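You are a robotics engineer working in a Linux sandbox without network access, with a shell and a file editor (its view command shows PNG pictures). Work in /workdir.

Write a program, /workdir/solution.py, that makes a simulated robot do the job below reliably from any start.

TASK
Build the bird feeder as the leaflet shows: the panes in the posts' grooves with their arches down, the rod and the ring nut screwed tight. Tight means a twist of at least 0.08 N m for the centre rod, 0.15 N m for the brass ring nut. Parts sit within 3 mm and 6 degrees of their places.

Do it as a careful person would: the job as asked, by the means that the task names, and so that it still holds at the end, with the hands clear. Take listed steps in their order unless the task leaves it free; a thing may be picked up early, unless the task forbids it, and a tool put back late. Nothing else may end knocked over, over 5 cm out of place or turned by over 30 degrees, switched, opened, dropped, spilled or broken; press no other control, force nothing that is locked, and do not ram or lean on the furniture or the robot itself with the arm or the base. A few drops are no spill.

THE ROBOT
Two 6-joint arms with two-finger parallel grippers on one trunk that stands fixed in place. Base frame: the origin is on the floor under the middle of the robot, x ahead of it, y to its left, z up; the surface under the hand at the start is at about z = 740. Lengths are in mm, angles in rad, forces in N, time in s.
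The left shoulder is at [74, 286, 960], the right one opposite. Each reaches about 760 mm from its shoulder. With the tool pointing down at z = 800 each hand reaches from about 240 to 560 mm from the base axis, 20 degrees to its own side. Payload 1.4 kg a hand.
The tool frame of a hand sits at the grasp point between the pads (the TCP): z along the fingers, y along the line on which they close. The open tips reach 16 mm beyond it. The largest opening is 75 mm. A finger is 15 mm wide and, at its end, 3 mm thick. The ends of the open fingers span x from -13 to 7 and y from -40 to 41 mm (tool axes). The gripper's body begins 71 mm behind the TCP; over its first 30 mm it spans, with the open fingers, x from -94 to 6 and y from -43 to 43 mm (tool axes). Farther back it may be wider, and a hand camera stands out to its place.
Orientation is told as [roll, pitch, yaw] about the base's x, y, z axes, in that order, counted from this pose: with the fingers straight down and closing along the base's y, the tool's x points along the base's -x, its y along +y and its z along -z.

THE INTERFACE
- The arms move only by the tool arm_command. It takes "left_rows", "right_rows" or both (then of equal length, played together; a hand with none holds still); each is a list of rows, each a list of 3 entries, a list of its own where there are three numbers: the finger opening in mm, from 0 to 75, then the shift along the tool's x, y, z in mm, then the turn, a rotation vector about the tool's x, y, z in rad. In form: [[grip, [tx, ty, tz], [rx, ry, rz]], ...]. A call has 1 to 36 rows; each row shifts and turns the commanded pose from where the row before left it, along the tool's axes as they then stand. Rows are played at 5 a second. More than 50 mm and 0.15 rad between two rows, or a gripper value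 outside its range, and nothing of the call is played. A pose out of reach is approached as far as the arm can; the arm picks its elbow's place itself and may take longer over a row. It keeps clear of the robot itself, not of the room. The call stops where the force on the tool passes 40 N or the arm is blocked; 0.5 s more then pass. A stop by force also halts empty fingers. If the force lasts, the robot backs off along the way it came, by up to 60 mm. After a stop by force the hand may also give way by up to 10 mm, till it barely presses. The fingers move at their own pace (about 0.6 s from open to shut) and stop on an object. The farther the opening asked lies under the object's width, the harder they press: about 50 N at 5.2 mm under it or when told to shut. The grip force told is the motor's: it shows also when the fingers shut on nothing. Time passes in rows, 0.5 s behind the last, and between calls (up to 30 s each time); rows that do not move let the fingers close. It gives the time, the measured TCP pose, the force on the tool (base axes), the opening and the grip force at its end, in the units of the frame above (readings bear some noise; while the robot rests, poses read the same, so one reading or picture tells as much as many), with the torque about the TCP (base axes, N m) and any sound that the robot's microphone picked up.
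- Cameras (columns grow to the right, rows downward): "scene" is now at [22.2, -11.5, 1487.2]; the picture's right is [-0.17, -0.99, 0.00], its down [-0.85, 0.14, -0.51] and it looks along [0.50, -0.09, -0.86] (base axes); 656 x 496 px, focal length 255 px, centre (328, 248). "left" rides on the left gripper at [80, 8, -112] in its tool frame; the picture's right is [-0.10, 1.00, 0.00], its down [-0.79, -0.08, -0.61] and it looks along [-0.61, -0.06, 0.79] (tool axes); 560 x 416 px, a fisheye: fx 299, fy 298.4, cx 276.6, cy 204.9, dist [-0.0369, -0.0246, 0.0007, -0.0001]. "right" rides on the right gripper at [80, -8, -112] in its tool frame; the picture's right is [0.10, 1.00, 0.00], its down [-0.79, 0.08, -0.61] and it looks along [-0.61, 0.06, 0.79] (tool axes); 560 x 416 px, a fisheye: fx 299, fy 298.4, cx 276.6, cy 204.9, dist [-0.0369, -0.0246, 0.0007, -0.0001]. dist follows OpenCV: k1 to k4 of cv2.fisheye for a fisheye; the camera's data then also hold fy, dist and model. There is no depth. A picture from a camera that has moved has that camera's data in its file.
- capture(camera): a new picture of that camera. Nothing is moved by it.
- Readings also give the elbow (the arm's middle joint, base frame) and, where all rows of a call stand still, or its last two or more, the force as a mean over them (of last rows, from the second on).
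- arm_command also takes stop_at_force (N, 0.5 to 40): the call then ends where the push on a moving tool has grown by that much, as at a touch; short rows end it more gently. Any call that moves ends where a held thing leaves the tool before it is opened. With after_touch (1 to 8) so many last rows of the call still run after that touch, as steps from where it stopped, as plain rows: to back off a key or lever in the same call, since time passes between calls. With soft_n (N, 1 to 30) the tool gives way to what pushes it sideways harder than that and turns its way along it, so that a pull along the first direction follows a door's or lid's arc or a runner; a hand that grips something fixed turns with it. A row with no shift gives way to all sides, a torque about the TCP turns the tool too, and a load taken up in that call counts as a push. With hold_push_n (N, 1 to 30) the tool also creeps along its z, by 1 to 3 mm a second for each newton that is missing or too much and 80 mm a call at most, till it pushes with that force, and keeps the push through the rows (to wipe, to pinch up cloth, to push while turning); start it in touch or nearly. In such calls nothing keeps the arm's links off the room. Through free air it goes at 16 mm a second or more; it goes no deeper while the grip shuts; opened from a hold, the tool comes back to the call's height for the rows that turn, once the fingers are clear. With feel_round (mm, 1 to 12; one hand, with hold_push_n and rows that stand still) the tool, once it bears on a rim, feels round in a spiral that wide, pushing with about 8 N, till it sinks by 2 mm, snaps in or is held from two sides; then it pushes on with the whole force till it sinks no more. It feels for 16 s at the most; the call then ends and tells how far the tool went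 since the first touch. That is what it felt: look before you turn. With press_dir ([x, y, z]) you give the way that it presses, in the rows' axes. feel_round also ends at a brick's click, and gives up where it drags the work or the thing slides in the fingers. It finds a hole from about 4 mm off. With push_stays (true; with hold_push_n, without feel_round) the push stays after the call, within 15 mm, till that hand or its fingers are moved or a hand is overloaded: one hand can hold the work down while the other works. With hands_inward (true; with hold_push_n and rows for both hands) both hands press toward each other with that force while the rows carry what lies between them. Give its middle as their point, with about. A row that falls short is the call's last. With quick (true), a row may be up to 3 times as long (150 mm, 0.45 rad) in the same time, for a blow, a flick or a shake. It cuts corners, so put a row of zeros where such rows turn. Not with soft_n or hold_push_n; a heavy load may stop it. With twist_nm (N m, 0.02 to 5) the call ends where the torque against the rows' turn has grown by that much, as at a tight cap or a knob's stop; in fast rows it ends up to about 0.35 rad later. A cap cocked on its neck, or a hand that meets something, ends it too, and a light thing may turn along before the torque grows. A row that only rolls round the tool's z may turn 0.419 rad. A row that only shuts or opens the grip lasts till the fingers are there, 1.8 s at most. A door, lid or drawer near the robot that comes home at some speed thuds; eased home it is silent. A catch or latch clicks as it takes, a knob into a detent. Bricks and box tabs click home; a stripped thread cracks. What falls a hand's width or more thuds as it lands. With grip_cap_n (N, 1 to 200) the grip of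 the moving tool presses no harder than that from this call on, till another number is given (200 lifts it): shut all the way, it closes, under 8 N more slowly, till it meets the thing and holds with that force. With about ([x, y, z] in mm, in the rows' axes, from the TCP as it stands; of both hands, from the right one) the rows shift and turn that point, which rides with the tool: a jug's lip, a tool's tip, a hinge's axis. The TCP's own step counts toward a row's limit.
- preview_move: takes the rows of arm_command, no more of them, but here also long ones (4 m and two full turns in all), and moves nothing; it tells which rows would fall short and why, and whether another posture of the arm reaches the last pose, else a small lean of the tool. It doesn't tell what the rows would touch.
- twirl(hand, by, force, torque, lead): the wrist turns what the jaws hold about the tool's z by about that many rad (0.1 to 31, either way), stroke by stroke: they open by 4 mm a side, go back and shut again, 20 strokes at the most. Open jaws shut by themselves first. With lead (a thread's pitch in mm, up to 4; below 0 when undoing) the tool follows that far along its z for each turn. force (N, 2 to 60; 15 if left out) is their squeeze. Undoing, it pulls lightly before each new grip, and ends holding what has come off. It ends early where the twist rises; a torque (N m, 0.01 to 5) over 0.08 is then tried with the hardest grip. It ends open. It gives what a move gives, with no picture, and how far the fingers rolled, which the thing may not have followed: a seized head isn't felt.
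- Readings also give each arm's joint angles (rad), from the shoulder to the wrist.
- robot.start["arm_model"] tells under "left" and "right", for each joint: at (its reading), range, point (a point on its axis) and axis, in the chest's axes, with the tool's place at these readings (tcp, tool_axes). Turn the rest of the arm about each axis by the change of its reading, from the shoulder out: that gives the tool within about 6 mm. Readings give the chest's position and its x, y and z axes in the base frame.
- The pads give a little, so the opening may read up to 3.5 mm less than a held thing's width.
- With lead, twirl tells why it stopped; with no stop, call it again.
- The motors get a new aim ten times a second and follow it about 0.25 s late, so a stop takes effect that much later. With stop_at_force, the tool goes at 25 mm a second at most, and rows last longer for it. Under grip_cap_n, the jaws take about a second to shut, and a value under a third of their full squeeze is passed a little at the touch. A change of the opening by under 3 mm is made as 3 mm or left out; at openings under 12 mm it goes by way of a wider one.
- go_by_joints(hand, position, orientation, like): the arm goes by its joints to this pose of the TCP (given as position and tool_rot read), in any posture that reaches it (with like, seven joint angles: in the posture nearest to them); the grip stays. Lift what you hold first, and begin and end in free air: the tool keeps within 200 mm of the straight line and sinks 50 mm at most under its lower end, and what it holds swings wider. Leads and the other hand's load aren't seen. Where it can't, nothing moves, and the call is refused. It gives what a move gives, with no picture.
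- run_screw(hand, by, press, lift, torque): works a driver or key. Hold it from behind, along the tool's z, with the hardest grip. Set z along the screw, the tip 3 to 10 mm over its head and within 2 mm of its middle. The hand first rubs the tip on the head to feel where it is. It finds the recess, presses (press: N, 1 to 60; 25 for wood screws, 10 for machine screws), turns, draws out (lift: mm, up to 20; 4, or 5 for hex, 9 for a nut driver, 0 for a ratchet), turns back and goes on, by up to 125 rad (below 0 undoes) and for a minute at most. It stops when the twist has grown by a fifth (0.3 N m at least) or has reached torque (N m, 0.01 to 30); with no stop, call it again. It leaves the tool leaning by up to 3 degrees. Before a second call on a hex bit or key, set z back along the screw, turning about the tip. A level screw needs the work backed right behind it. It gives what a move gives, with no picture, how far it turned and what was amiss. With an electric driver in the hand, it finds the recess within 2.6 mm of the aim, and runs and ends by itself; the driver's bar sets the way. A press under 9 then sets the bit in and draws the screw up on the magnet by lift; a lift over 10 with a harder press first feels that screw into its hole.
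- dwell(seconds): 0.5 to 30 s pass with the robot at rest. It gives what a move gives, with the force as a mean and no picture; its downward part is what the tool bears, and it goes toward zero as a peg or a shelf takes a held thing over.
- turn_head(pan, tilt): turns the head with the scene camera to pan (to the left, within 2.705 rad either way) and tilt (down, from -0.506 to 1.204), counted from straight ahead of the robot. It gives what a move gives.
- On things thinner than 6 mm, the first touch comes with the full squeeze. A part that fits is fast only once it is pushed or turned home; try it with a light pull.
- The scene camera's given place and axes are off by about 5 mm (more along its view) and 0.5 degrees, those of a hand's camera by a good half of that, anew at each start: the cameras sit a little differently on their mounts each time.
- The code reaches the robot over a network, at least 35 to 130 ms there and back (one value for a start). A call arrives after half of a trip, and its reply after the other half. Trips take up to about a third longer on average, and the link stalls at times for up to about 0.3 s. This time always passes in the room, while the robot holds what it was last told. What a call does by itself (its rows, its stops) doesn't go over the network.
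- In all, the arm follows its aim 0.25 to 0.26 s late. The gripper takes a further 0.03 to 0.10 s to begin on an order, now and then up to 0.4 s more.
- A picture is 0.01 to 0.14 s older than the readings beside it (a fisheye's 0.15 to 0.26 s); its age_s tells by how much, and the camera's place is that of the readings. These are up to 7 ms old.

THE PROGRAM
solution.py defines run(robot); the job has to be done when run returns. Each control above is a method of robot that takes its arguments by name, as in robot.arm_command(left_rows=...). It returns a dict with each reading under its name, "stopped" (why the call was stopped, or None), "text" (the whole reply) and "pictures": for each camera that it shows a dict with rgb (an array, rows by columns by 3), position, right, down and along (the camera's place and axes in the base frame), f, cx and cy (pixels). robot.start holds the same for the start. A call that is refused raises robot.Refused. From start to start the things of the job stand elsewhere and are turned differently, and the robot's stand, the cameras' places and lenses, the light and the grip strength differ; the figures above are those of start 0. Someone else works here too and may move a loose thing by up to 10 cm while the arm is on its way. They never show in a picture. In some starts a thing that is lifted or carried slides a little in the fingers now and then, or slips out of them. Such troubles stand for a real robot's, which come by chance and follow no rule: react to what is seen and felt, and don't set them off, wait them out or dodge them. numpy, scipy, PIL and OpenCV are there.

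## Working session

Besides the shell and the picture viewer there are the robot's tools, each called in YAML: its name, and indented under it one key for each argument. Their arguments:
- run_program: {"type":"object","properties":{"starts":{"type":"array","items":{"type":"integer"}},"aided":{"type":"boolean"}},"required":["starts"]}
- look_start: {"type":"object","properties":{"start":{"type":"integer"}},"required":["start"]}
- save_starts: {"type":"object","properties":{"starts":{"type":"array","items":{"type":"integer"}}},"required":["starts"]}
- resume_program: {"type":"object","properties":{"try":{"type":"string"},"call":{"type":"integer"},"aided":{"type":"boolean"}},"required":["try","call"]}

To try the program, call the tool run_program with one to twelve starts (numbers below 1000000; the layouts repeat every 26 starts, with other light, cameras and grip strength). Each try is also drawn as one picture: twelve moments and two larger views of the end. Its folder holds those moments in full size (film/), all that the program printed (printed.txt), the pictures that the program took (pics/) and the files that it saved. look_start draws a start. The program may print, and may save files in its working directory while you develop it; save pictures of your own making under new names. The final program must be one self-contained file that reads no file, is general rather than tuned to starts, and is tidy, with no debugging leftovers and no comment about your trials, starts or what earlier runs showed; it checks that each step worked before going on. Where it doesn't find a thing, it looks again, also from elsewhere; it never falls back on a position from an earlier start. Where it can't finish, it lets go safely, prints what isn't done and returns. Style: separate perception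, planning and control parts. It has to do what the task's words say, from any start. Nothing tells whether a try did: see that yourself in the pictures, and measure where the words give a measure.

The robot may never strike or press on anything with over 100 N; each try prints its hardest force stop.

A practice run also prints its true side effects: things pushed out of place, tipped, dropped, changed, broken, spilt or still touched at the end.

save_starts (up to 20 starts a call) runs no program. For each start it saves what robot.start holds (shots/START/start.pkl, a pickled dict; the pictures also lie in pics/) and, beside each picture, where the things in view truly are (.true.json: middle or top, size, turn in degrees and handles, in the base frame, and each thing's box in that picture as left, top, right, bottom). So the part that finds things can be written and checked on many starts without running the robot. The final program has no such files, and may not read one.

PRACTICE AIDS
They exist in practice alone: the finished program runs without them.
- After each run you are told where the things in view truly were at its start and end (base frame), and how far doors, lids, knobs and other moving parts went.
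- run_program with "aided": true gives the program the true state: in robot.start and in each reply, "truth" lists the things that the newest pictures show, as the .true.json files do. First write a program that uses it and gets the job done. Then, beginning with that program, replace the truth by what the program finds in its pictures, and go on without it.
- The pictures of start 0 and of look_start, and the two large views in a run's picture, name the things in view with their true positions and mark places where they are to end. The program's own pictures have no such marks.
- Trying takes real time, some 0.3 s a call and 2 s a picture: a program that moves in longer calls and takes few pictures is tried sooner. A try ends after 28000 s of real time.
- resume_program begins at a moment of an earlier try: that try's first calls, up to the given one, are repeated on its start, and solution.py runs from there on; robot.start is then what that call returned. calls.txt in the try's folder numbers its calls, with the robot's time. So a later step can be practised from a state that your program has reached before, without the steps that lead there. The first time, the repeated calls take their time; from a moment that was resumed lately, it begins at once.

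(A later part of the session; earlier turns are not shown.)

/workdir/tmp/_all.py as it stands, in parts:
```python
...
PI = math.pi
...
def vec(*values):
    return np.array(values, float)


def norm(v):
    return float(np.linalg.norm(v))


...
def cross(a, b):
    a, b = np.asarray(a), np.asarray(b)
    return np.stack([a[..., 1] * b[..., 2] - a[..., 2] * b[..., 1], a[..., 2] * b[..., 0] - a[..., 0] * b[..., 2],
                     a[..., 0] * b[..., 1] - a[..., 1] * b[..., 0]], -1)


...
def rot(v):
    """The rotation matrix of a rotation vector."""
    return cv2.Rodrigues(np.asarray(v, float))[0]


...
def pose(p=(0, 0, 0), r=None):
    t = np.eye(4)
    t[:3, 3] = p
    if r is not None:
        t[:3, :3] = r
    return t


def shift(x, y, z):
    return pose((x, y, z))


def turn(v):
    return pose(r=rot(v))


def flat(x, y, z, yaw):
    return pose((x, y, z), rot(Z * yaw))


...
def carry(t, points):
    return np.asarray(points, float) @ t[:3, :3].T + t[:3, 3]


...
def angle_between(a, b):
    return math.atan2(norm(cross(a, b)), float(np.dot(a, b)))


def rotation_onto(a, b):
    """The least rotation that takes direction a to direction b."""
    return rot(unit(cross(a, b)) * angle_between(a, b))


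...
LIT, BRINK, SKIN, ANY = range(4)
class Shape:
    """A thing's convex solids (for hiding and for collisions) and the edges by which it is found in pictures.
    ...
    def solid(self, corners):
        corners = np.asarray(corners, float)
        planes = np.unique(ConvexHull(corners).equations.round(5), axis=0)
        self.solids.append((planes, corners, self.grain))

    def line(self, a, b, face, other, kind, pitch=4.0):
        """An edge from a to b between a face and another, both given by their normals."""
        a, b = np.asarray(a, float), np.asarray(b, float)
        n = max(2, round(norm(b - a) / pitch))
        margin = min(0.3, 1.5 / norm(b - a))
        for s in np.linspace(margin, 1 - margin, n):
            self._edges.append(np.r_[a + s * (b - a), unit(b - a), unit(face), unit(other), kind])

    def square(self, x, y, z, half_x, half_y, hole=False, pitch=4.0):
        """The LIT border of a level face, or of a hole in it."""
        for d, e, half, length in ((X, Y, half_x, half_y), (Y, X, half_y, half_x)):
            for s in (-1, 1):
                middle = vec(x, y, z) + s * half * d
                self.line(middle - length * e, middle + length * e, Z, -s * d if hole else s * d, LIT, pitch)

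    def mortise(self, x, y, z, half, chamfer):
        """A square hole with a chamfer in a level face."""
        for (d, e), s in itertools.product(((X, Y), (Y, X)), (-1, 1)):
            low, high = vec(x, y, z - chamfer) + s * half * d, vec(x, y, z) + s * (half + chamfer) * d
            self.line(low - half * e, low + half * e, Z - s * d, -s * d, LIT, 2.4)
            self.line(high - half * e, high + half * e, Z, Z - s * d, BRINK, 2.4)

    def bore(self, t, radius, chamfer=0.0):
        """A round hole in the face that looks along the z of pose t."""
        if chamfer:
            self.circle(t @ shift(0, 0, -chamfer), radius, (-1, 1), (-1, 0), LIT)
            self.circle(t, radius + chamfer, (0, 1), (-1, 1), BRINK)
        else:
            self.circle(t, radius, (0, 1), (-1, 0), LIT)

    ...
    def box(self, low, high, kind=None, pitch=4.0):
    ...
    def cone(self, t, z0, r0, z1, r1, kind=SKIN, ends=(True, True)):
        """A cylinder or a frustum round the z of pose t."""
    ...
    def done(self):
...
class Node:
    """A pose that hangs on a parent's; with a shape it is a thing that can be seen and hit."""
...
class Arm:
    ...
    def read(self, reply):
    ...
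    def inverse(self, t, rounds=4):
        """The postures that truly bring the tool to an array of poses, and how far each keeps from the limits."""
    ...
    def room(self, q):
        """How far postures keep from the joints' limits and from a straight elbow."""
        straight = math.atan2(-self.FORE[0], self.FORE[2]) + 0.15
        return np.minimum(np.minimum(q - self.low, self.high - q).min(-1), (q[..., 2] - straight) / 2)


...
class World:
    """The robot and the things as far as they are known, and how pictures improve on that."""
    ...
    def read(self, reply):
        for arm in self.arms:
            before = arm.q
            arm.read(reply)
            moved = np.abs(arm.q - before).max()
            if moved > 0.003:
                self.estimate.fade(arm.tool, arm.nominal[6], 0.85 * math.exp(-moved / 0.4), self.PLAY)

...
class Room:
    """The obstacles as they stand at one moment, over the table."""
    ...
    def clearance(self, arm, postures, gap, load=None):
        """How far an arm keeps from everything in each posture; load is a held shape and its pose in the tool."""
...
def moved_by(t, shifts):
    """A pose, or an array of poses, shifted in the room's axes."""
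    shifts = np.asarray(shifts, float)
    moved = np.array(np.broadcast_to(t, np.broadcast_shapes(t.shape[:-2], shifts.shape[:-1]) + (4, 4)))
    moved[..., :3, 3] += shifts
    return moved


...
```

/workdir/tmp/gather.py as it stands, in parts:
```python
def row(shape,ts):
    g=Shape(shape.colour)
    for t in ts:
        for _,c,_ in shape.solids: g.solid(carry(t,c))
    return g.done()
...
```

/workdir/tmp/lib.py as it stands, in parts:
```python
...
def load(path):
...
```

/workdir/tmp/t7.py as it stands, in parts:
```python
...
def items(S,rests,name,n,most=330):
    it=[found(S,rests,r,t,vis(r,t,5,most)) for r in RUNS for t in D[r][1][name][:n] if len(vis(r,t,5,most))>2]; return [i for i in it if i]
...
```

View /workdir/tmp/a.png

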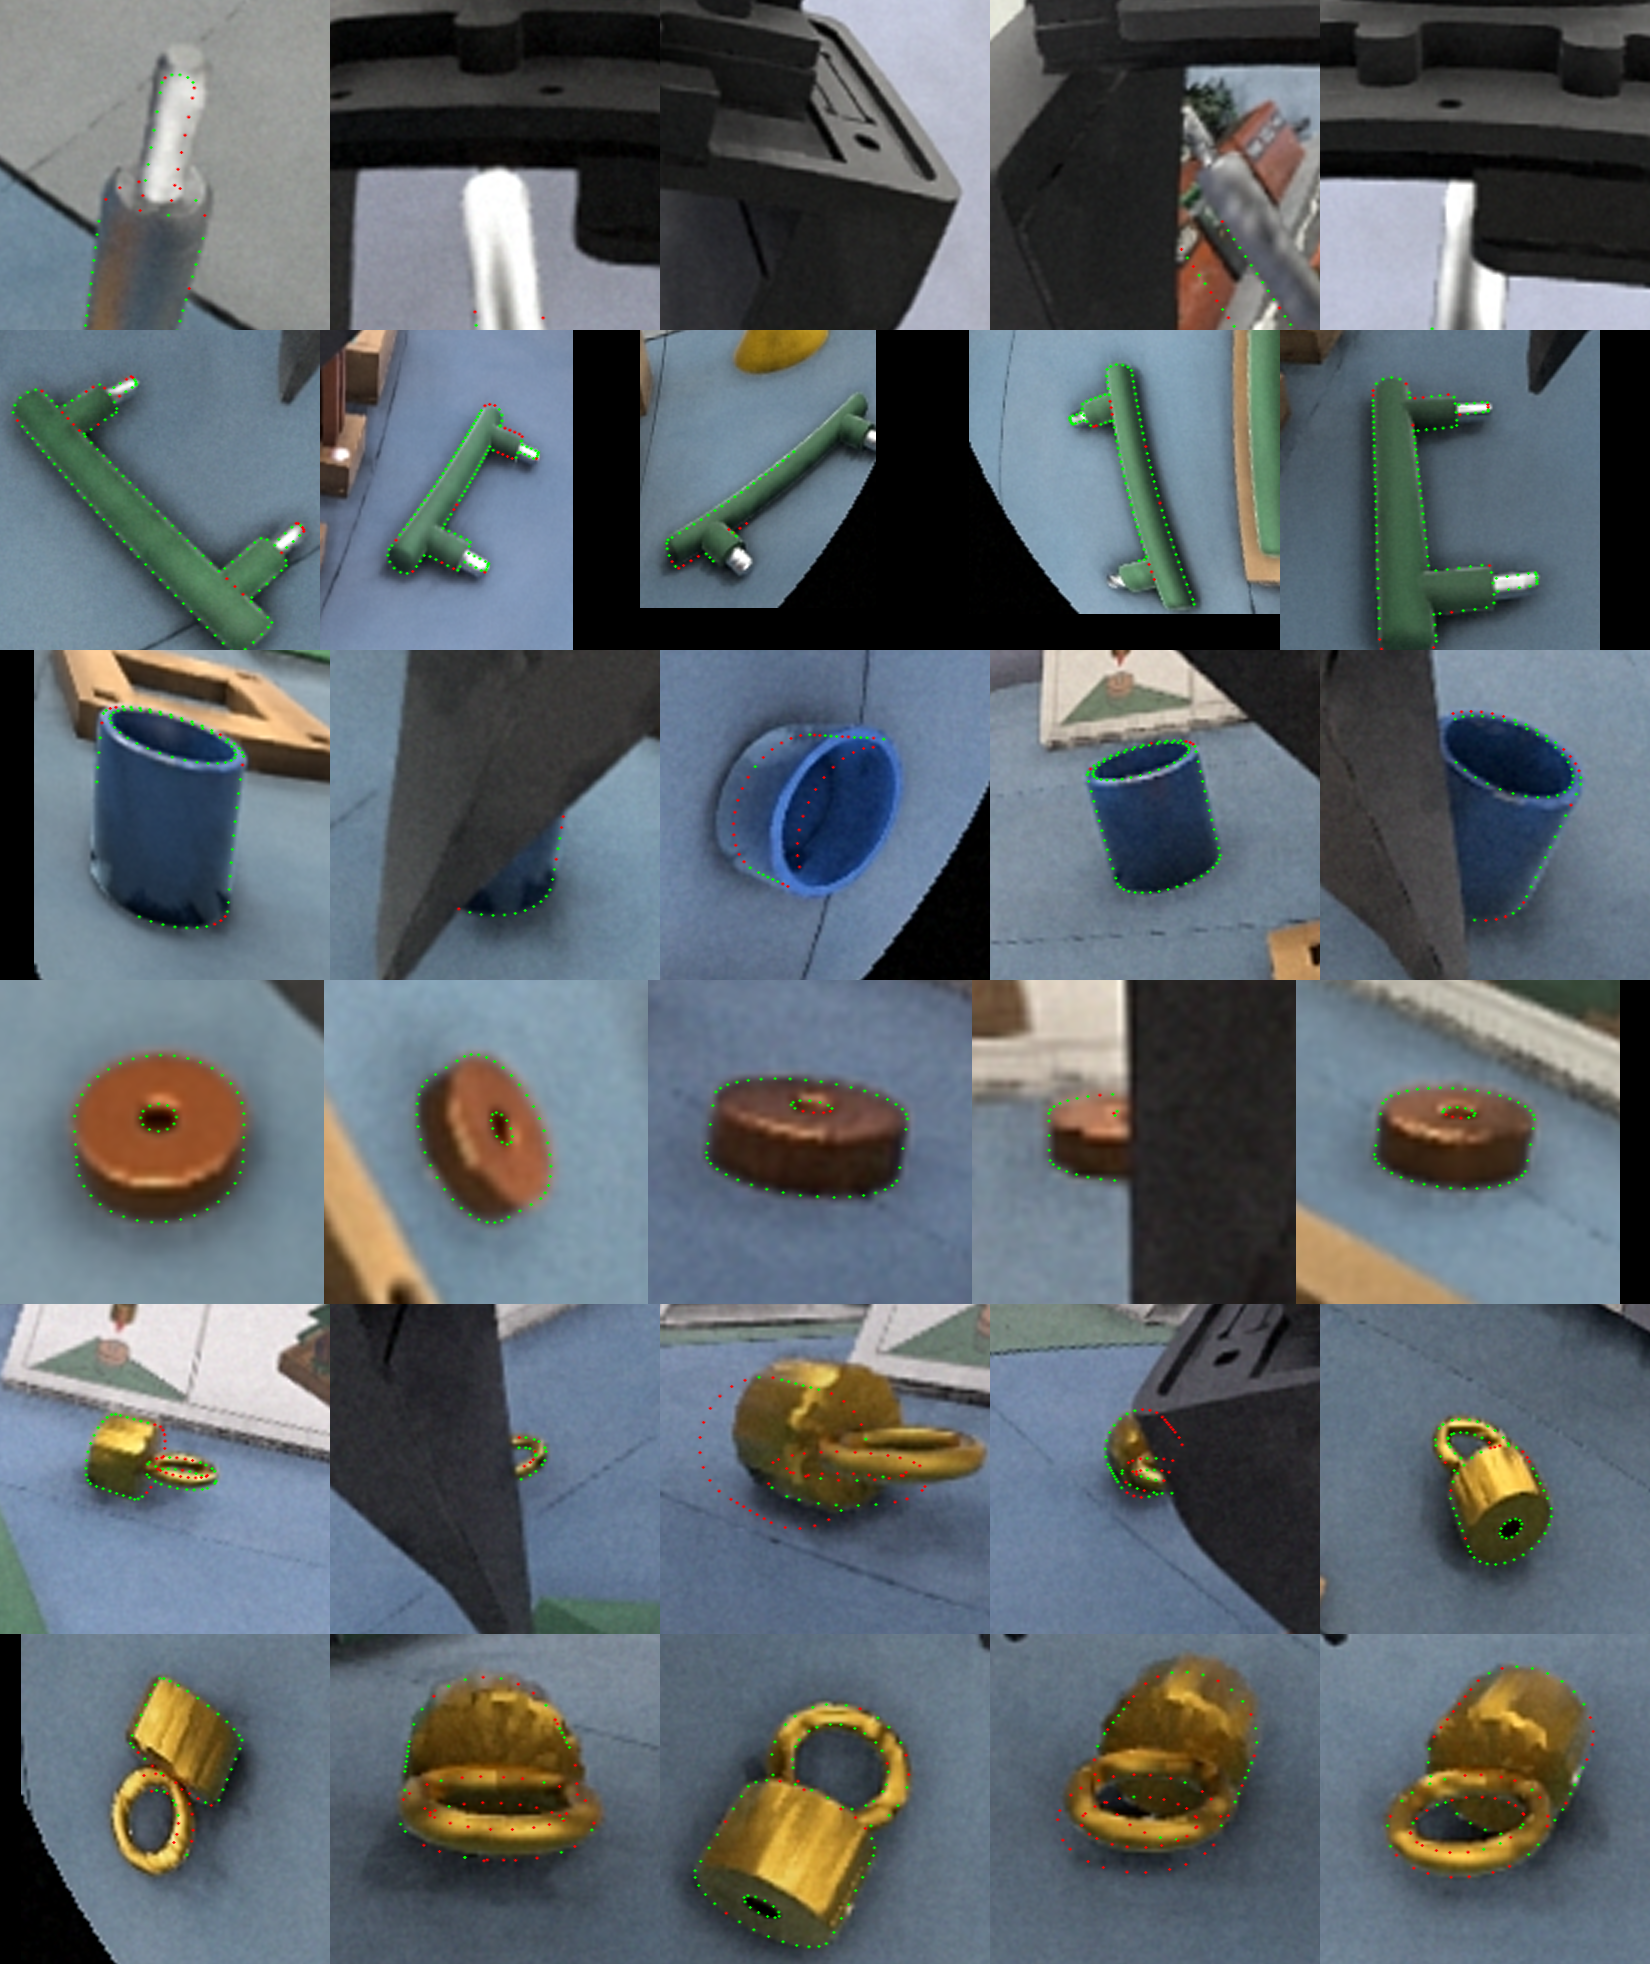

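```bash
cd /workdir && cat > src/c_things.py <<'E'


# Each part's origin is the middle of the face that it sits on when it is built in; z is up.
FLOOR, RIM, RECESS, BASE_STUD = 25.0, 39.0, 10.0, 10.0
POST_LENGTH, TENON, POST_AT = 100.0, 10.0, 45.0
ROD_LENGTH, ROD_STUD = 160.0, 26.0
FRAME_HEIGHT, ROOF_HEIGHT, ROOF_PLUG, WASHER_HEIGHT = 12.0, 53.5, 8.0, 9.5
SIDES = (-1, 1)
CORNERS = tuple(itertools.product(SIDES, SIDES))


def base_shape():
    s = Shape("wood", 14)
    s.box((-120, -90, 0), (120, 90, FLOOR))
    s.cone(pose(), FLOOR, 3, FLOOR + BASE_STUD, 3, None)
    for k in SIDES:
        s.box((-120, k * 76, FLOOR), (120, k * 90, RIM))
        s.box((k * 106, -90, FLOOR), (k * 120, 90, RIM))
        s.bore(shift(k * 82, 0, FLOOR), 18.8, 1.0)
    for k, m in CORNERS:
        s.bore(shift(k * 113, m * 35, RIM), 3.5, 1.0)
        s.bore(shift(k * 35, m * 83, RIM), 3.5, 1.0)
        s.mortise(k * POST_AT, m * POST_AT, FLOOR, 4.7, 1.0)
    s.square(0, 0, RIM, 120, 90, pitch=7.7)
    s.square(0, 0, RIM, 106, 76, True, pitch=7.7)
    return s.done()


def holder_shape(long, wide, high, holes=(), bore=0.0, chamfer=0.0):
    """A wooden holder that is screwed to the table."""
    s = Shape("wood")
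    s.box((-long, -wide, 0), (long, wide, high))
    s.square(0, 0, high, long, wide, pitch=5.1)
    for x, y in holes:
        s.bore(shift(x, y, high), bore, chamfer)
    return s.done()


def rod_shape(radius=6.85, length=ROD_LENGTH):
    s = Shape("steel", 5)
    s.cone(pose(), 0, radius, length, radius, ANY)
    s.cone(pose(), length, 3, length + ROD_STUD, 3, None)
    return s.done()


def cone_shape():
    s = Shape("yellow")
    s.cone(pose(), 0, 31.3, 24, 13, ends=(True, False))
    s.cone(pose(), 24, 13, 37.7, 13, ends=(False, True))
    s.bore(shift(0, 0, 37.7), 7.6)
    return s.done()


def cup_shape(radius=17.4, high=33.6, inner=15.3):
    s = Shape("blue")
    s.cone(pose(), 0, radius, high, radius)
    s.bore(shift(0, 0, high), inner)
    return s.done()


def post_shape(half=7.85):
    """A post; its grooves face along +x and +y."""
    s = Shape("red", 5)
    s.box((-half, -half, 0), (half, half, POST_LENGTH), SKIN, 3.1)
    s.box((-3.9, -3.9, 0.7 - TENON), (3.9, 3.9, 0), SKIN, 2.3)
    s.box((-3.9, -3.9, POST_LENGTH), (3.9, 3.9, POST_LENGTH + TENON - 0.7), SKIN, 2.3)
    for (d, e), k in itertools.product(((X, Y), (Y, X)), SIDES):
        foot = half * d + 2.2 * k * e
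        s.line(foot + 2 * Z, foot + (POST_LENGTH - 14) * Z, d, -k * e, LIT, 5.3)
    return s.done()


def pane_shape():
    s = Shape("glass", 6)
    s.box((-40, -1.5, 0), (40, 1.5, 98), SKIN, 3.1)
    return s.done()


def frame_shape():
    s = Shape("wood")
    for k in SIDES:
        s.box((-58, k * 30, 0), (58, k * 58, FRAME_HEIGHT))
        s.box((k * 30, -58, 0), (k * 58, 58, FRAME_HEIGHT))
    s.square(0, 0, FRAME_HEIGHT, 58, 58, pitch=5.1)
    s.square(0, 0, FRAME_HEIGHT, 30, 30, True, 5.1)
    for k, m in CORNERS:
        s.mortise(k * POST_AT, m * POST_AT, FRAME_HEIGHT, 4.7, 0.9)
    return s.done()


def perch_shape(half=49.0, radius=6.0, high=20.0, leg=5.15):
    s = Shape("green", 5)
    s.cone(pose(Z * high, rot(Y * PI / 2)), -half, radius, half, radius)
    for k in SIDES:
        s.cone(shift(k * 35, 0, 0), 0, leg, high - radius, leg, ends=(True, False))
        s.cone(shift(k * 35, 0, 0), -11, 3, 0, 3, None)
    return s.done()


def roof_shape():
    s = Shape("green", 12)
    rings = [[(k * r, m * r, z) for k, m in ((1, 1), (-1, 1), (-1, -1), (1, -1))]
             for r, z in ((80, 0), (80, 3.5), (12, 38.7))]
    s.solid(np.vstack(rings))
    s.box((-29, -29, -ROOF_PLUG), (29, 29, 0))
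    slopes = [rot(Z * i * PI / 2) @ vec(35.2, 0, 68) for i in range(5)]
    for i in range(4):
        s.line(rings[0][i - 1], rings[0][i], -Z, slopes[i] * (1, 1, 0), SKIN, 5.1)
        s.line(rings[1][i - 1], rings[1][i], slopes[i], slopes[i] * (1, 1, 0), SKIN, 5.1)
        s.line(rings[1][i], rings[2][i], slopes[i], slopes[i + 1], SKIN, 5.1)
    s.grain = 5
    s.cone(pose(), 38.7, 13.75, ROOF_HEIGHT, 13.75, ANY, (False, True))
    s.bore(shift(0, 0, ROOF_HEIGHT), 7.8)
    return s.done()


def washer_shape(radius=16.8, high=WASHER_HEIGHT):
    s = Shape("copper", 5)
    s.cone(pose(), 0, radius, high, radius)
    s.bore(shift(0, 0, high), 3.5)
    return s.done()


def nut_shape(radius=12.4, high=17.6, middle=31.0, ring=11.0, wire=2.2):
    """The ring nut; its ring lies in the plane y = 0."""
    s = Shape("brass", 5)
    s.cone(pose(), 0, radius, high, radius)
    s.bore(turn(X * PI), 3.2)
    centres = [vec(ring * math.sin(a), 0, middle + ring * math.cos(a)) for a in np.arange(13) * PI / 6]
    for a, b in zip(centres, centres[1:]):
        s.cone(pose(a, rotation_onto(Z, b - a)), 0, wire, norm(b - a), wire, ends=(False, False))
    return s.done()


def joined_shape(shape, poses):
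    """The solids of several like things as one shape."""
    s = Shape(shape.colour)
    for t, (_, corners, _) in itertools.product(poses, shape.solids):
        s.solid(carry(t, corners))
    return s.done()


def zone_shape(low, high):
    s = Shape("dark")
    s.box(low, high)
    return s.done()


class Kind:
    """What is known of a sort of thing beforehand: its shape, how it may lie, and how it may be gripped.

    folds tells in how many steps round its z it looks the same (0: in any), entry how deep it goes into its seat.
    """

    def __init__(self, name, shape, folds, entry=0.0, squeeze=200.0, lying=()):
        self.name, self.shape, self.folds, self.entry, self.squeeze = name, shape, folds, entry, squeeze
        self.spins = np.array([turn(Z * a) for a in np.linspace(0, 2 * PI, folds or 24, endpoint=False)])
        self.upright = (self.resting(pose()), 2 * PI / folds if folds else 0)
        self.lying = [(self.resting(turn(way)), 2 * PI) for way in lying]
        self.grasps, self.widths, self.costs = np.zeros((0, 4, 4)), np.zeros(0), np.zeros(0)

    def resting(self, t):
        return shift(0, 0, -carry(t, self.shape.corners)[:, 2].min()) @ t

    def pinch(self, point, closing, way, width, depth, tilts, cost=0.0):
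        """Adds grasps: the pads close on a point that lies so deep beyond the TCP; the way in is tilted round them."""
        for tilt in tilts:
            along = rot(np.multiply(closing, tilt)) @ way
            tool = pose(point, np.c_[cross(closing, along), closing, along]) @ shift(2, 0, -depth)
            self.grasps = np.concatenate([self.grasps, [tool]])
            self.widths, self.costs = np.r_[self.widths, width], np.r_[self.costs, cost + 0.3 * min(abs(tilt), 1)]


def fan(most, pitch=0.2):
    return np.arange(-most, most + 1e-6, pitch)


BASE = Kind("base", base_shape(), 2)
for along, sign in itertools.product((-55, 0, 55), SIDES):
    BASE.pinch((along, 83, 34), sign * Y, -Z, 14, 10, fan(0.9, 0.3), abs(along) / 150)
    BASE.pinch((113, 0.6 * along, 34), sign * X, -Z, 14, 10, fan(0.9, 0.3), 0.2 + abs(along) / 150)

ROD = Kind("rod", rod_shape(), 0, BASE_STUD, lying=[X * PI / 2])
for height, extra in ((146, 0), (115, 0.1), (80, 0.2), (40, 0.6)):
    ROD.pinch((0, 0, height), X, -Z, 14, 2 if height > 100 else 12, fan(1.6), extra)

CONE = Kind("cone", cone_shape(), 0, ROD_LENGTH + ROD_STUD, lying=[X * 2.03])
CONE.pinch((0, 0, 31), X, -Z, 26, 10, fan(1.5, 0.15))

CUP = Kind("cup", cup_shape(), 0, RECESS, 20.0, lying=[X * PI / 2])
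CUP.pinch((0, 0, 25), X, -Z, 36, 8, fan(1.6))

POST = Kind("post", post_shape(), 1, TENON, lying=[X * PI / 2, -X * PI / 2, Y * PI / 2, -Y * PI / 2])
for closing, (height, extra) in itertools.product((X, Y, -X, -Y), ((84, 0), (50, 0.3))):
    POST.pinch((0, 0, height), closing, -Z, 16, 2 if height > 60 else 9, fan(1.6), extra)

PANE = Kind("pane", pane_shape(), 2, POST_LENGTH, lying=[X * PI / 2])
for across in (-22, 0, 22):
    PANE.pinch((across, 0, 86), Y, -Z, 3, 6, fan(1.2), abs(across) / 100)
for across, height in itertools.product((-28, 28), (25, 55)):
    PANE.pinch((across, 0, height), Y, -np.sign(across) * X, 3, 6, fan(0.6, 0.3), 0.4)

FRAME = Kind("frame", frame_shape(), 4, TENON)
for along, sign in itertools.product((-15, 0, 15), SIDES):
    FRAME.pinch((44, along, 7.5), sign * X, -Z, 28, 12, fan(0.9, 0.15), abs(along) / 150)

PERCH = Kind("perch", perch_shape(), 2, 11.0, lying=[X * PI / 2])
for along, angle in itertools.product((-17, 0, 17), np.radians((-90, -45, -25, 0, 25, 45, 90))):
    closing, way = rot(X * angle) @ Y, rot(X * angle) @ -Z
    PERCH.pinch((along, 0, 20), closing, way, 12, 13 if abs(angle) > 1 else 10, fan(0.8), abs(along) / 100)

ROOF = Kind("roof", roof_shape(), 4, 74.0)
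for angle in np.radians((0, 22.5, 45, 67.5)):
    ROOF.pinch((0, 0, 47), rot(Z * angle) @ X, -Z, 28, 11, fan(0.8))

WASHER = Kind("washer", washer_shape(), 0, 20.0)
WASHER.pinch((0, 0, 6.5), X, -Z, 34, 12.5, fan(0.8, 0.1))

NUT = Kind("nut", nut_shape(), 2, 10.0, lying=[X * PI / 2])
NUT.pinch((0, 0, 9), X, -Z, 25, 10, fan(2.4))
NUT.pinch((0, 0, 9), Y, -Z, 25, 10, fan(2.4))
NUT.pinch((0, 0, 33), Y, -Z, 4.4, 4, fan(1.6))

PERCH_BLOCK = Kind("perch block", holder_shape(85, 55, 17, itertools.product(43 * (np.arange(4) - 1.5), (-35, 35)),
                                               3.9, 0.6), 2)
POST_RACK = Kind("post rack", holder_shape(85.5, 17, 16), 2)
PANE_RACK = Kind("pane rack", holder_shape(75, 48, 28), 2)
ROD_BLOCK = Kind("rod block", holder_shape(22, 22, 43, [(0, 0)], 8.6), 4)

# What each holder holds, and where.
STOCK = {POST_RACK: (POST, [shift(46 * i - 69, 0, 16) for i in range(4)]),
         PANE_RACK: (PANE, [flat(40 * i - 60, 0, 4, PI / 2) for i in range(4)]),
         ROD_BLOCK: (ROD, [shift(0, 0, 4)])}

# The parts' places on the base.
EAVE = FLOOR + POST_LENGTH + FRAME_HEIGHT
QUARTERS = [turn(Z * i * PI / 2) for i in range(4)]
SEATS = {ROD: [shift(0, 0, FLOOR)], CONE: [shift(0, 0, FLOOR)],
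         CUP: [shift(k * 82, 0, FLOOR - RECESS) for k in SIDES],
         POST: [quarter @ shift(-POST_AT, -POST_AT, FLOOR) for quarter in QUARTERS],
         PANE: [quarter @ shift(0, POST_AT, FLOOR) for quarter in QUARTERS],
         FRAME: [shift(0, 0, FLOOR + POST_LENGTH)],
         PERCH: [quarter @ shift(0, 113 if i % 2 else 83, RIM) for i, quarter in enumerate(QUARTERS)],
         ROOF: [shift(0, 0, EAVE)], WASHER: [shift(0, 0, EAVE + ROOF_HEIGHT)],
         NUT: [shift(0, 0, EAVE + ROOF_HEIGHT + WASHER_HEIGHT)]}
E
cat > src/j_grasp.py <<'E'


# ======================================================================================================================
# Planning: grasps
# ======================================================================================================================

BACK_OFF = 35.0


def strain(room):
    """The cost of a posture that keeps so far from the limits."""
    return np.where(room > 0.04, 0.06 / np.maximum(room, 0.04), np.inf)


def tightness(clearance):
    return np.where(clearance > 0, 1 / (1 + np.maximum(clearance, 0) / 2), np.inf)


def grasp_costs(arm, room, kind, tools, gaps, rise, t):
    """The cost of each tool pose for taking or leaving a thing at pose t, from where it is lifted by rise.

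    The hand has to come in along its z with the given gap, clear of the thing and of all else.
    """
    flat_tools, gaps = tools.reshape(-1, 4, 4), np.broadcast_to(gaps, tools.shape[:-2]).ravel()
    stages = [flat_tools, flat_tools @ shift(0, 0, -BACK_OFF), moved_by(flat_tools, rise * Z)]
    stages += [moved_by(flat_tools, height * Z) for height in np.arange(35, rise - 10, 35)]
    postures, margins = arm.inverse(stages, 1)
    costs = strain(margins.min(0))
    with_thing = Room(room.nodes + [Node(t, None, kind.shape)])
    for i, stage in enumerate(postures):
        rows = np.flatnonzero(np.isfinite(costs))
        if len(rows):
            cost = tightness((with_thing if i < 2 else room).clearance(arm, stage[rows], gaps[rows]))
            costs[rows] += cost if i == 0 else 0.3 * cost
    return costs.reshape(tools.shape[:-2])
E
cd tmp && cat > site.py <<'E'
from lib import *
S=pickle.load(open('../shots/0/start.pkl','rb')); W=World(S)
def scene(px,py):
    return [Node(shift(px+68,py+104,740),None,PERCH_BLOCK.shape),Node(shift(px+69,py,740),None,POST_RACK.shape),Node(shift(px+58,py-98,740),None,PANE_RACK.shape),W.plate]
def evaluate(site,px,py,show=True):
    nodes=scene(px,py)+[Node(site,None,BASE.shape)]; out={}
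    for kind,seats in SEATS.items():
        R=Room(nodes); txt=[]
        for s in seats:
            t=site@s; tt=t@shift(0,0,45) if kind is CONE else t; rise=kind.entry+10-(45 if kind is CONE else 0)
            tools=tt@kind.spins[:,None]@kind.grasps[None]; row=[]
            for a in W.arms:
                c=grasp_costs(a,R,kind,tools,kind.widths+8,rise,tt).min(0)+kind.costs; k=c.argmin()
                tilt=angle_between(kind.grasps[k][:3,2],-Z)*np.sign(kind.grasps[k][2,0]*-1 or 1)
                row.append(f'{a.name[0]}{np.isfinite(c).sum():3d} {c[k]:.1f}@{tilt:+.1f}' if np.isfinite(c[k]) else f'{a.name[0]}  -          '[:13])
            txt.append(' '.join(row))
        print(f'{kind.name:7s}',' | '.join(txt))
        nodes+=[Node(site@s,None,kind.shape) for s in seats]
if __name__=='__main__':
  for x,y,yaw in ((300,-40,PI/2),(300,0,PI/2),(330,90,PI/2),(350,90,0),(340,60,PI/4)):
    t0=time.time(); print(x,y,yaw); evaluate(flat(x,y,740,yaw),416,-266); print(time.time()-t0)
E
mv site.py sites.py; python3 sites.py
```

```text
300 -40 1.5707963267948966
rod     l 38 0.8@+0.2 r 38 0.8@+0.2
cone    l  8 1.1@-0.7 r  8 1.0@-0.4
cup     l  6 0.7@+0.2 r  8 0.7@+0.0 | l  8 0.7@+0.4 r  5 0.6@+0.0
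post    l  6 1.0@+0.2 r 23 0.9@+0.0 | l 13 0.9@+0.0 r 11 0.9@+0.0 | l  6 1.2@+0.8 r  9 0.9@+0.0 | l  9 1.0@+0.2 r  3 1.5@+0.8
pane    l  -          r  -          | l  -          r  -          | l  -          r  -          | l  -          r  -         
frame   l 20 0.9@+0.8 r 21 0.9@+0.8
perch   l  -          r  -          | l 14 0.9@+0.4 r 47 0.6@+0.0 | l 11 0.9@+0.7 r 19 0.9@+0.7 | l 45 0.6@+0.0 r 15 0.7@+0.0
roof    l 14 1.0@+0.4 r 16 0.9@-0.6
washer  l 17 0.7@+0.4 r 17 0.6@+0.3
nut     l 10 1.1@+1.4 r  8 1.2@+1.2
1.3191885948181152
300 0 1.5707963267948966
rod     l 38 0.8@+0.2 r 38 0.8@+0.2
cone    l  8 1.0@-0.6 r  8 1.1@-0.4
cup     l  6 0.6@+0.2 r  8 0.7@+0.0 | l  8 0.7@+0.0 r  5 0.6@+0.2
post    l  8 1.0@+0.2 r 13 0.9@+0.0 | l 13 0.9@+0.0 r  8 1.0@+0.2 | l  5 1.3@+0.8 r 11 0.9@+0.0 | l 11 0.9@+0.0 r  4 1.3@+0.8
pane    l  -          r  -          | l  -          r  -          | l  -          r  -          | l  -          r  -         
frame   l 20 0.9@+0.8 r 20 0.9@+0.8
perch   l  -          r  -          | l 14 0.8@+0.2 r 47 0.6@+0.0 | l 13 0.9@+0.7 r 13 0.9@+0.7 | l 46 0.6@+0.0 r 14 0.8@+0.0
roof    l 18 0.9@-0.4 r 18 0.9@-0.4
washer  l 17 0.7@+0.4 r 17 0.7@+0.4
nut     l  9 1.2@+1.2 r  9 1.2@+1.2
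1.1161823272705078
330 90 1.5707963267948966
rod     l 38 0.8@+0.2 r 38 0.8@+0.8
cone    l  8 1.0@-0.6 r  8 1.1@-0.7
cup     l  7 0.6@+0.0 r  8 0.7@+0.4 | l  8 0.6@+0.0 r  3 0.9@+0.4
post    l 12 0.9@+0.0 r 11 1.0@+1.4 | l 26 0.9@+0.0 r  -          | l 18 1.2@-0.4 r  7 1.1@+0.2 | l  8 0.8@+0.0 r  9 1.1@+0.8
pane    l  -          r  -          | l  -          r  -          | l  -          r  -          | l  -          r  -         
frame   l 23 0.9@+0.8 r 19 0.9@+0.8
perch   l 14 0.8@+0.4 r 18 0.7@+0.4 | l 22 0.6@+0.0 r 47 0.6@+0.4 | l 18 0.9@-0.6 r  4 1.1@+0.9 | l 47 0.6@+0.8 r  6 1.1@-0.6
roof    l 22 0.9@-0.4 r  9 1.1@+0.4
washer  l 17 0.6@+0.3 r 13 0.7@+0.5
nut     l 16 1.1@-0.8 r  7 1.0@+1.4
1.086578607559204
350 90 0
rod     l 39 0.8@+0.2 r 38 0.8@+0.8
cone    l  9 1.1@-0.6 r  8 1.1@-0.9
cup     l  1 0.8@+0.2 r  3 0.7@+0.2 | l  6 0.6@+0.2 r  2 0.9@+0.4
post    l  7 0.9@+0.0 r 10 1.1@+0.8 | l 11 0.9@+0.0 r 10 0.9@+1.4 | l 27 0.9@+0.0 r  -          | l 19 1.1@-0.4 r  9 1.1@+0.2
pane    l  -          r  -          | l  -          r  -          | l  -          r  -          | l  -          r  -         
frame   l 22 0.9@+0.8 r 18 0.9@+0.8
perch   l 30 0.6@+0.8 r  -          | l 22 0.6@+0.0 r 16 0.7@+0.0 | l 11 0.8@+0.6 r 35 0.6@+0.8 | l 37 0.7@+0.0 r  8 1.0@+0.6
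roof    l 22 0.9@-0.6 r  5 1.1@-0.6
washer  l 17 0.6@+0.3 r 12 0.7@+0.5
nut     l 12 1.1@-0.8 r  3 1.1@+1.4
1.0397322177886963
340 60 0.7853981633974483
rod     l 37 0.8@+0.2 r 39 0.8@+0.8
cone    l  7 1.0@-0.6 r  8 1.1@-0.9
cup     l  6 0.6@+0.0 r  6 0.7@+0.4 | l  7 0.6@+0.0 r  3 0.8@+0.4
post    l 17 0.9@+0.0 r 18 0.9@+0.0 | l 15 0.9@+0.0 r  9 1.1@+0.2 | l 14 0.8@+0.0 r  3 1.3@+0.2 | l  7 0.8@+0.0 r  8 0.9@+0.0
pane    l  -          r  -          | l  -          r  -          | l  -          r  -          | l  -          r  -         
frame   l 23 0.9@-0.5 r 23 0.9@-0.5
perch   l 17 0.9@-0.6 r  5 0.9@+0.6 | l 23 0.6@+0.0 r 60 0.6@+0.0 | l  -          r 26 0.7@+0.9 | l 44 0.6@+0.0 r  1 1.7@-0.9
roof    l 17 0.9@-0.6 r  7 1.0@-0.6
washer  l 17 0.7@+0.3 r 14 0.7@+0.4
nut     l  6 1.3@+0.2 r  3 1.2@+1.2
1.1255462169647217
```

```bash
cd /workdir && python3 - <<'E'
s=open('src/c_things.py').read()
s=s.replace('''for across in (-22, 0, 22):
    PANE.pinch((across, 0, 86), Y, -Z, 3, 6, fan(1.2), abs(across) / 100)''','''for across in (-24, -12, 0, 12, 24):
    PANE.pinch((across, 0, 90), Y, -Z, 3, 9, fan(1.05, 0.15), abs(across) / 100)''')
s=s.replace("np.radians((-90, -45, -25, 0, 25, 45, 90))","np.radians((-90, -45, -30, -18, 0, 18, 30, 45, 90))")
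open('src/c_things.py','w').write(s)
E
cd tmp && cat > sites.py <<'E'
from lib import *
S=pickle.load(open('../shots/0/start.pkl','rb')); W=World(S)
def scene(px,py):
    return [Node(shift(px+68,py+104,740),None,PERCH_BLOCK.shape),Node(shift(px+69,py,740),None,POST_RACK.shape),Node(shift(px+58,py-98,740),None,PANE_RACK.shape),W.plate]
FALL={CONE:15,PANE:8}
def picks(px,py,kind):
    rack=POST_RACK if kind is POST else PANE_RACK; t0=shift(px+69,py,740) if kind is POST else shift(px+58,py-98,740)
    ts=[t0@u@(turn(Z*PI/2) if kind is POST else pose()) for u in STOCK[rack][1]]; out=[]
    oth=[Node(shift(px+58,py-98,740)@u,None,PANE.shape) for u in STOCK[PANE_RACK][1]] if kind is POST else []
    for i,t in enumerate(ts):
        R=Room(scene(px,py)+oth+[Node(u,None,kind.shape) for u in ts[i+1:]])
        out.append(grasp_costs(W.right,R,kind,t@kind.spins[:,None]@kind.grasps[None],kind.widths+12,(10 if kind is POST else 24)+8,t).min(0))
    return np.array(out)
def evaluate(site,px,py,kinds=(CONE,POST,PANE,PERCH)):
    nodes=scene(px,py)+[Node(site,None,BASE.shape)]; out={}
    for kind,seats in SEATS.items():
        R=Room(nodes); txt=[]; G=[]
        if kind in kinds:
          for s in seats:
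            f=FALL.get(kind,0); tt=site@s@shift(0,0,f); rise=kind.entry+10-f
            tools=tt@kind.spins[:,None]@kind.grasps[None]; row=[]
            for a in W.arms:
                c=grasp_costs(a,R,kind,tools,kind.widths+8,rise,tt).min(0)+kind.costs; k=c.argmin()
                tilt=angle_between(kind.grasps[k][:3,2],-Z)*np.sign(kind.grasps[k][2,0]*-1 or 1)
                row.append(f'{a.name[0]}{np.isfinite(c).sum():3d} {c[k]:.1f}@{tilt:+.1f}' if np.isfinite(c[k]) else f'{a.name[0]}  -          '[:13])
            txt.append(' '.join(row)); G.append(c)
          print(f'{kind.name:7s}',' | '.join(txt))
          if kind in (POST,PANE):
            C=(picks(px,py,kind)[:,None]+np.array(G)[None]).min(2); C=np.minimum(C,9); p=min(itertools.permutations(range(4)),key=lambda p:C[range(4),p].sum()); print('   direct',C[range(4),p].round(1))
        nodes+=[Node(site@s,None,kind.shape) for s in seats]
if __name__=='__main__':
  for px,py in ((416,-166),(466,-366),(466,-166)):
    print(px,py,[np.isfinite(picks(px,py,k)).sum(1) for k in (POST,PANE)])
    for x,y,yaw in ((320,125,PI/2),(315,95,0)) if px==416 else ((320,0,PI/2),(315,0,0)):
      print(x,y,yaw); evaluate(flat(x,y,740,yaw),px,py)
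E
python3 sites.py
```

```text
416 -166 [array([34, 36, 36, 25]), array([69, 69, 68, 55])]
320 125 1.5707963267948966
cone    l  4 1.1@-0.6 r  4 1.2@-0.6
post    l 14 0.9@+0.0 r  9 0.9@+1.4 | l 29 0.8@+0.0 r  -          | l 18 1.1@-0.2 r  6 1.1@-0.4 | l  8 0.8@+0.0 r 12 1.1@+0.8
   direct [2.1 1.7 1.8 9. ]
pane    l 13 1.2@-0.2 r  7 1.1@+0.6 | l  5 1.4@+0.9 r 10 1.2@+0.9 | l 14 0.9@-0.3 r  6 1.2@+0.9 | l  5 1.3@+0.6 r  4 1.4@+0.9
   direct [2.1 2.1 2.4 1.9]
perch   l  7 0.8@+0.3 r  7 0.7@+0.3 | l 33 0.6@+0.0 r 65 0.6@+0.3 | l 27 0.9@+0.3 r  3 1.1@+0.9 | l 62 0.6@+0.8 r  -         
315 95 0
cone    l  5 1.1@-0.6 r  4 1.2@-0.6
post    l  9 0.8@+0.0 r 11 1.1@+0.8 | l 12 0.9@+0.0 r 11 1.0@+1.4 | l 28 0.8@+0.0 r  -          | l 18 1.2@-1.4 r  7 1.1@+0.2
   direct [1.6 1.9 1.9 9. ]
pane    l  6 1.2@+0.6 r  9 1.2@+0.8 | l  9 1.4@-0.2 r  7 1.1@+0.6 | l  5 1.3@+0.9 r  7 1.2@+0.9 | l 14 1.1@+0.6 r  6 1.2@+0.9
   direct [1.8 2.1 2.1 2. ]
perch   l 38 0.6@+0.8 r  -          | l  9 0.8@+0.0 r  9 0.8@+0.0 | l 17 0.9@+0.6 r 39 0.6@+0.5 | l 63 0.6@+0.0 r 16 0.9@+0.4
466 -366 [array([45, 46, 32,  9]), array([77, 77, 72, 19])]
320 0 1.5707963267948966
cone    l  4 1.1@-0.6 r  4 1.2@-0.6
post    l  8 1.0@+0.2 r 14 0.9@+0.0 | l 14 0.9@+0.0 r  8 1.0@+0.2 | l  5 1.2@+0.8 r  8 0.9@+0.0 | l  8 0.9@+0.0 r  5 1.2@+0.8
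   direct [1.5 1.6 1.8 9. ]
pane    l  7 1.3@+0.9 r  8 1.1@+0.6 | l  6 1.2@+0.9 r  5 1.3@+0.9 | l  7 1.1@+0.6 r  6 1.2@+0.9 | l  6 1.1@+0.6 r  7 1.1@+0.6
   direct [1.7 1.7 1.9 2.5]
perch   l  7 0.6@+0.3 r  9 0.6@+0.3 | l 22 0.8@+0.2 r 64 0.6@+0.3 | l 10 1.0@+0.9 r  9 1.0@+0.9 | l 64 0.6@+0.3 r 22 0.9@+0.2
315 0 0
cone    l  4 1.1@-0.6 r  4 1.1@-0.6
post    l  8 0.9@+0.0 r  5 1.2@+0.8 | l  8 1.0@+0.2 r 14 0.9@+0.0 | l 14 0.9@+0.0 r  8 1.0@+0.2 | l  5 1.2@+0.8 r  8 0.9@+0.0
   direct [1.5 1.6 1.7 9. ]
pane    l  6 1.1@+0.6 r  8 1.1@+0.6 | l  7 1.3@+0.9 r  8 1.1@+0.6 | l  7 1.2@+0.9 r  5 1.3@+0.9 | l  7 1.1@+0.6 r  6 1.2@+0.9
   direct [1.7 1.7 1.9 2.5]
perch   l 40 0.6@+0.5 r  2 1.5@-0.8 | l  9 0.7@+0.0 r  9 0.7@+0.0 | l  4 1.4@-0.4 r 38 0.6@+0.5 | l 34 0.8@+0.0 r 34 0.7@+0.2
466 -166 [array([36, 34, 26,  9]), array([69, 66, 50,  0])]
320 0 1.5707963267948966
cone    l  4 1.1@-0.6 r  4 1.2@-0.6
post    l  8 1.0@+0.2 r 14 0.9@+0.0 | l 14 0.9@+0.0 r  8 1.0@+0.2 | l  5 1.2@+0.8 r  8 0.9@+0.0 | l  8 0.9@+0.0 r  5 1.2@+0.8
   direct [1.6 1.6 1.8 9. ]
pane    l  7 1.3@+0.9 r  8 1.1@+0.6 | l  6 1.2@+0.9 r  5 1.3@+0.9 | l  7 1.1@+0.6 r  6 1.2@+0.9 | l  6 1.1@+0.6 r  7 1.1@+0.6
   direct [1.8 2.  2.1 9. ]
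perch   l  7 0.6@+0.3 r  9 0.6@+0.3 | l 22 0.8@+0.2 r 64 0.6@+0.3 | l 10 1.0@+0.9 r  9 1.0@+0.9 | l 64 0.6@+0.3 r 22 0.9@+0.2
315 0 0
cone    l  4 1.1@-0.6 r  4 1.1@-0.6
post    l  8 0.9@+0.0 r  5 1.2@+0.8 | l  8 1.0@+0.2 r 14 0.9@+0.0 | l 14 0.9@+0.0 r  8 1.0@+0.2 | l  5 1.2@+0.8 r  8 0.9@+0.0
   direct [1.6 1.6 1.8 9. ]
pane    l  6 1.1@+0.6 r  8 1.1@+0.6 | l  7 1.3@+0.9 r  8 1.1@+0.6 | l  7 1.2@+0.9 r  5 1.3@+0.9 | l  7 1.1@+0.6 r  6 1.2@+0.9
   direct [1.8 2.  2.1 9. ]
perch   l 40 0.6@+0.5 r  2 1.5@-0.8 | l  9 0.7@+0.0 r  9 0.7@+0.0 | l  4 1.4@-0.4 r 38 0.6@+0.5 | l 34 0.8@+0.0 r 34 0.7@+0.2
```

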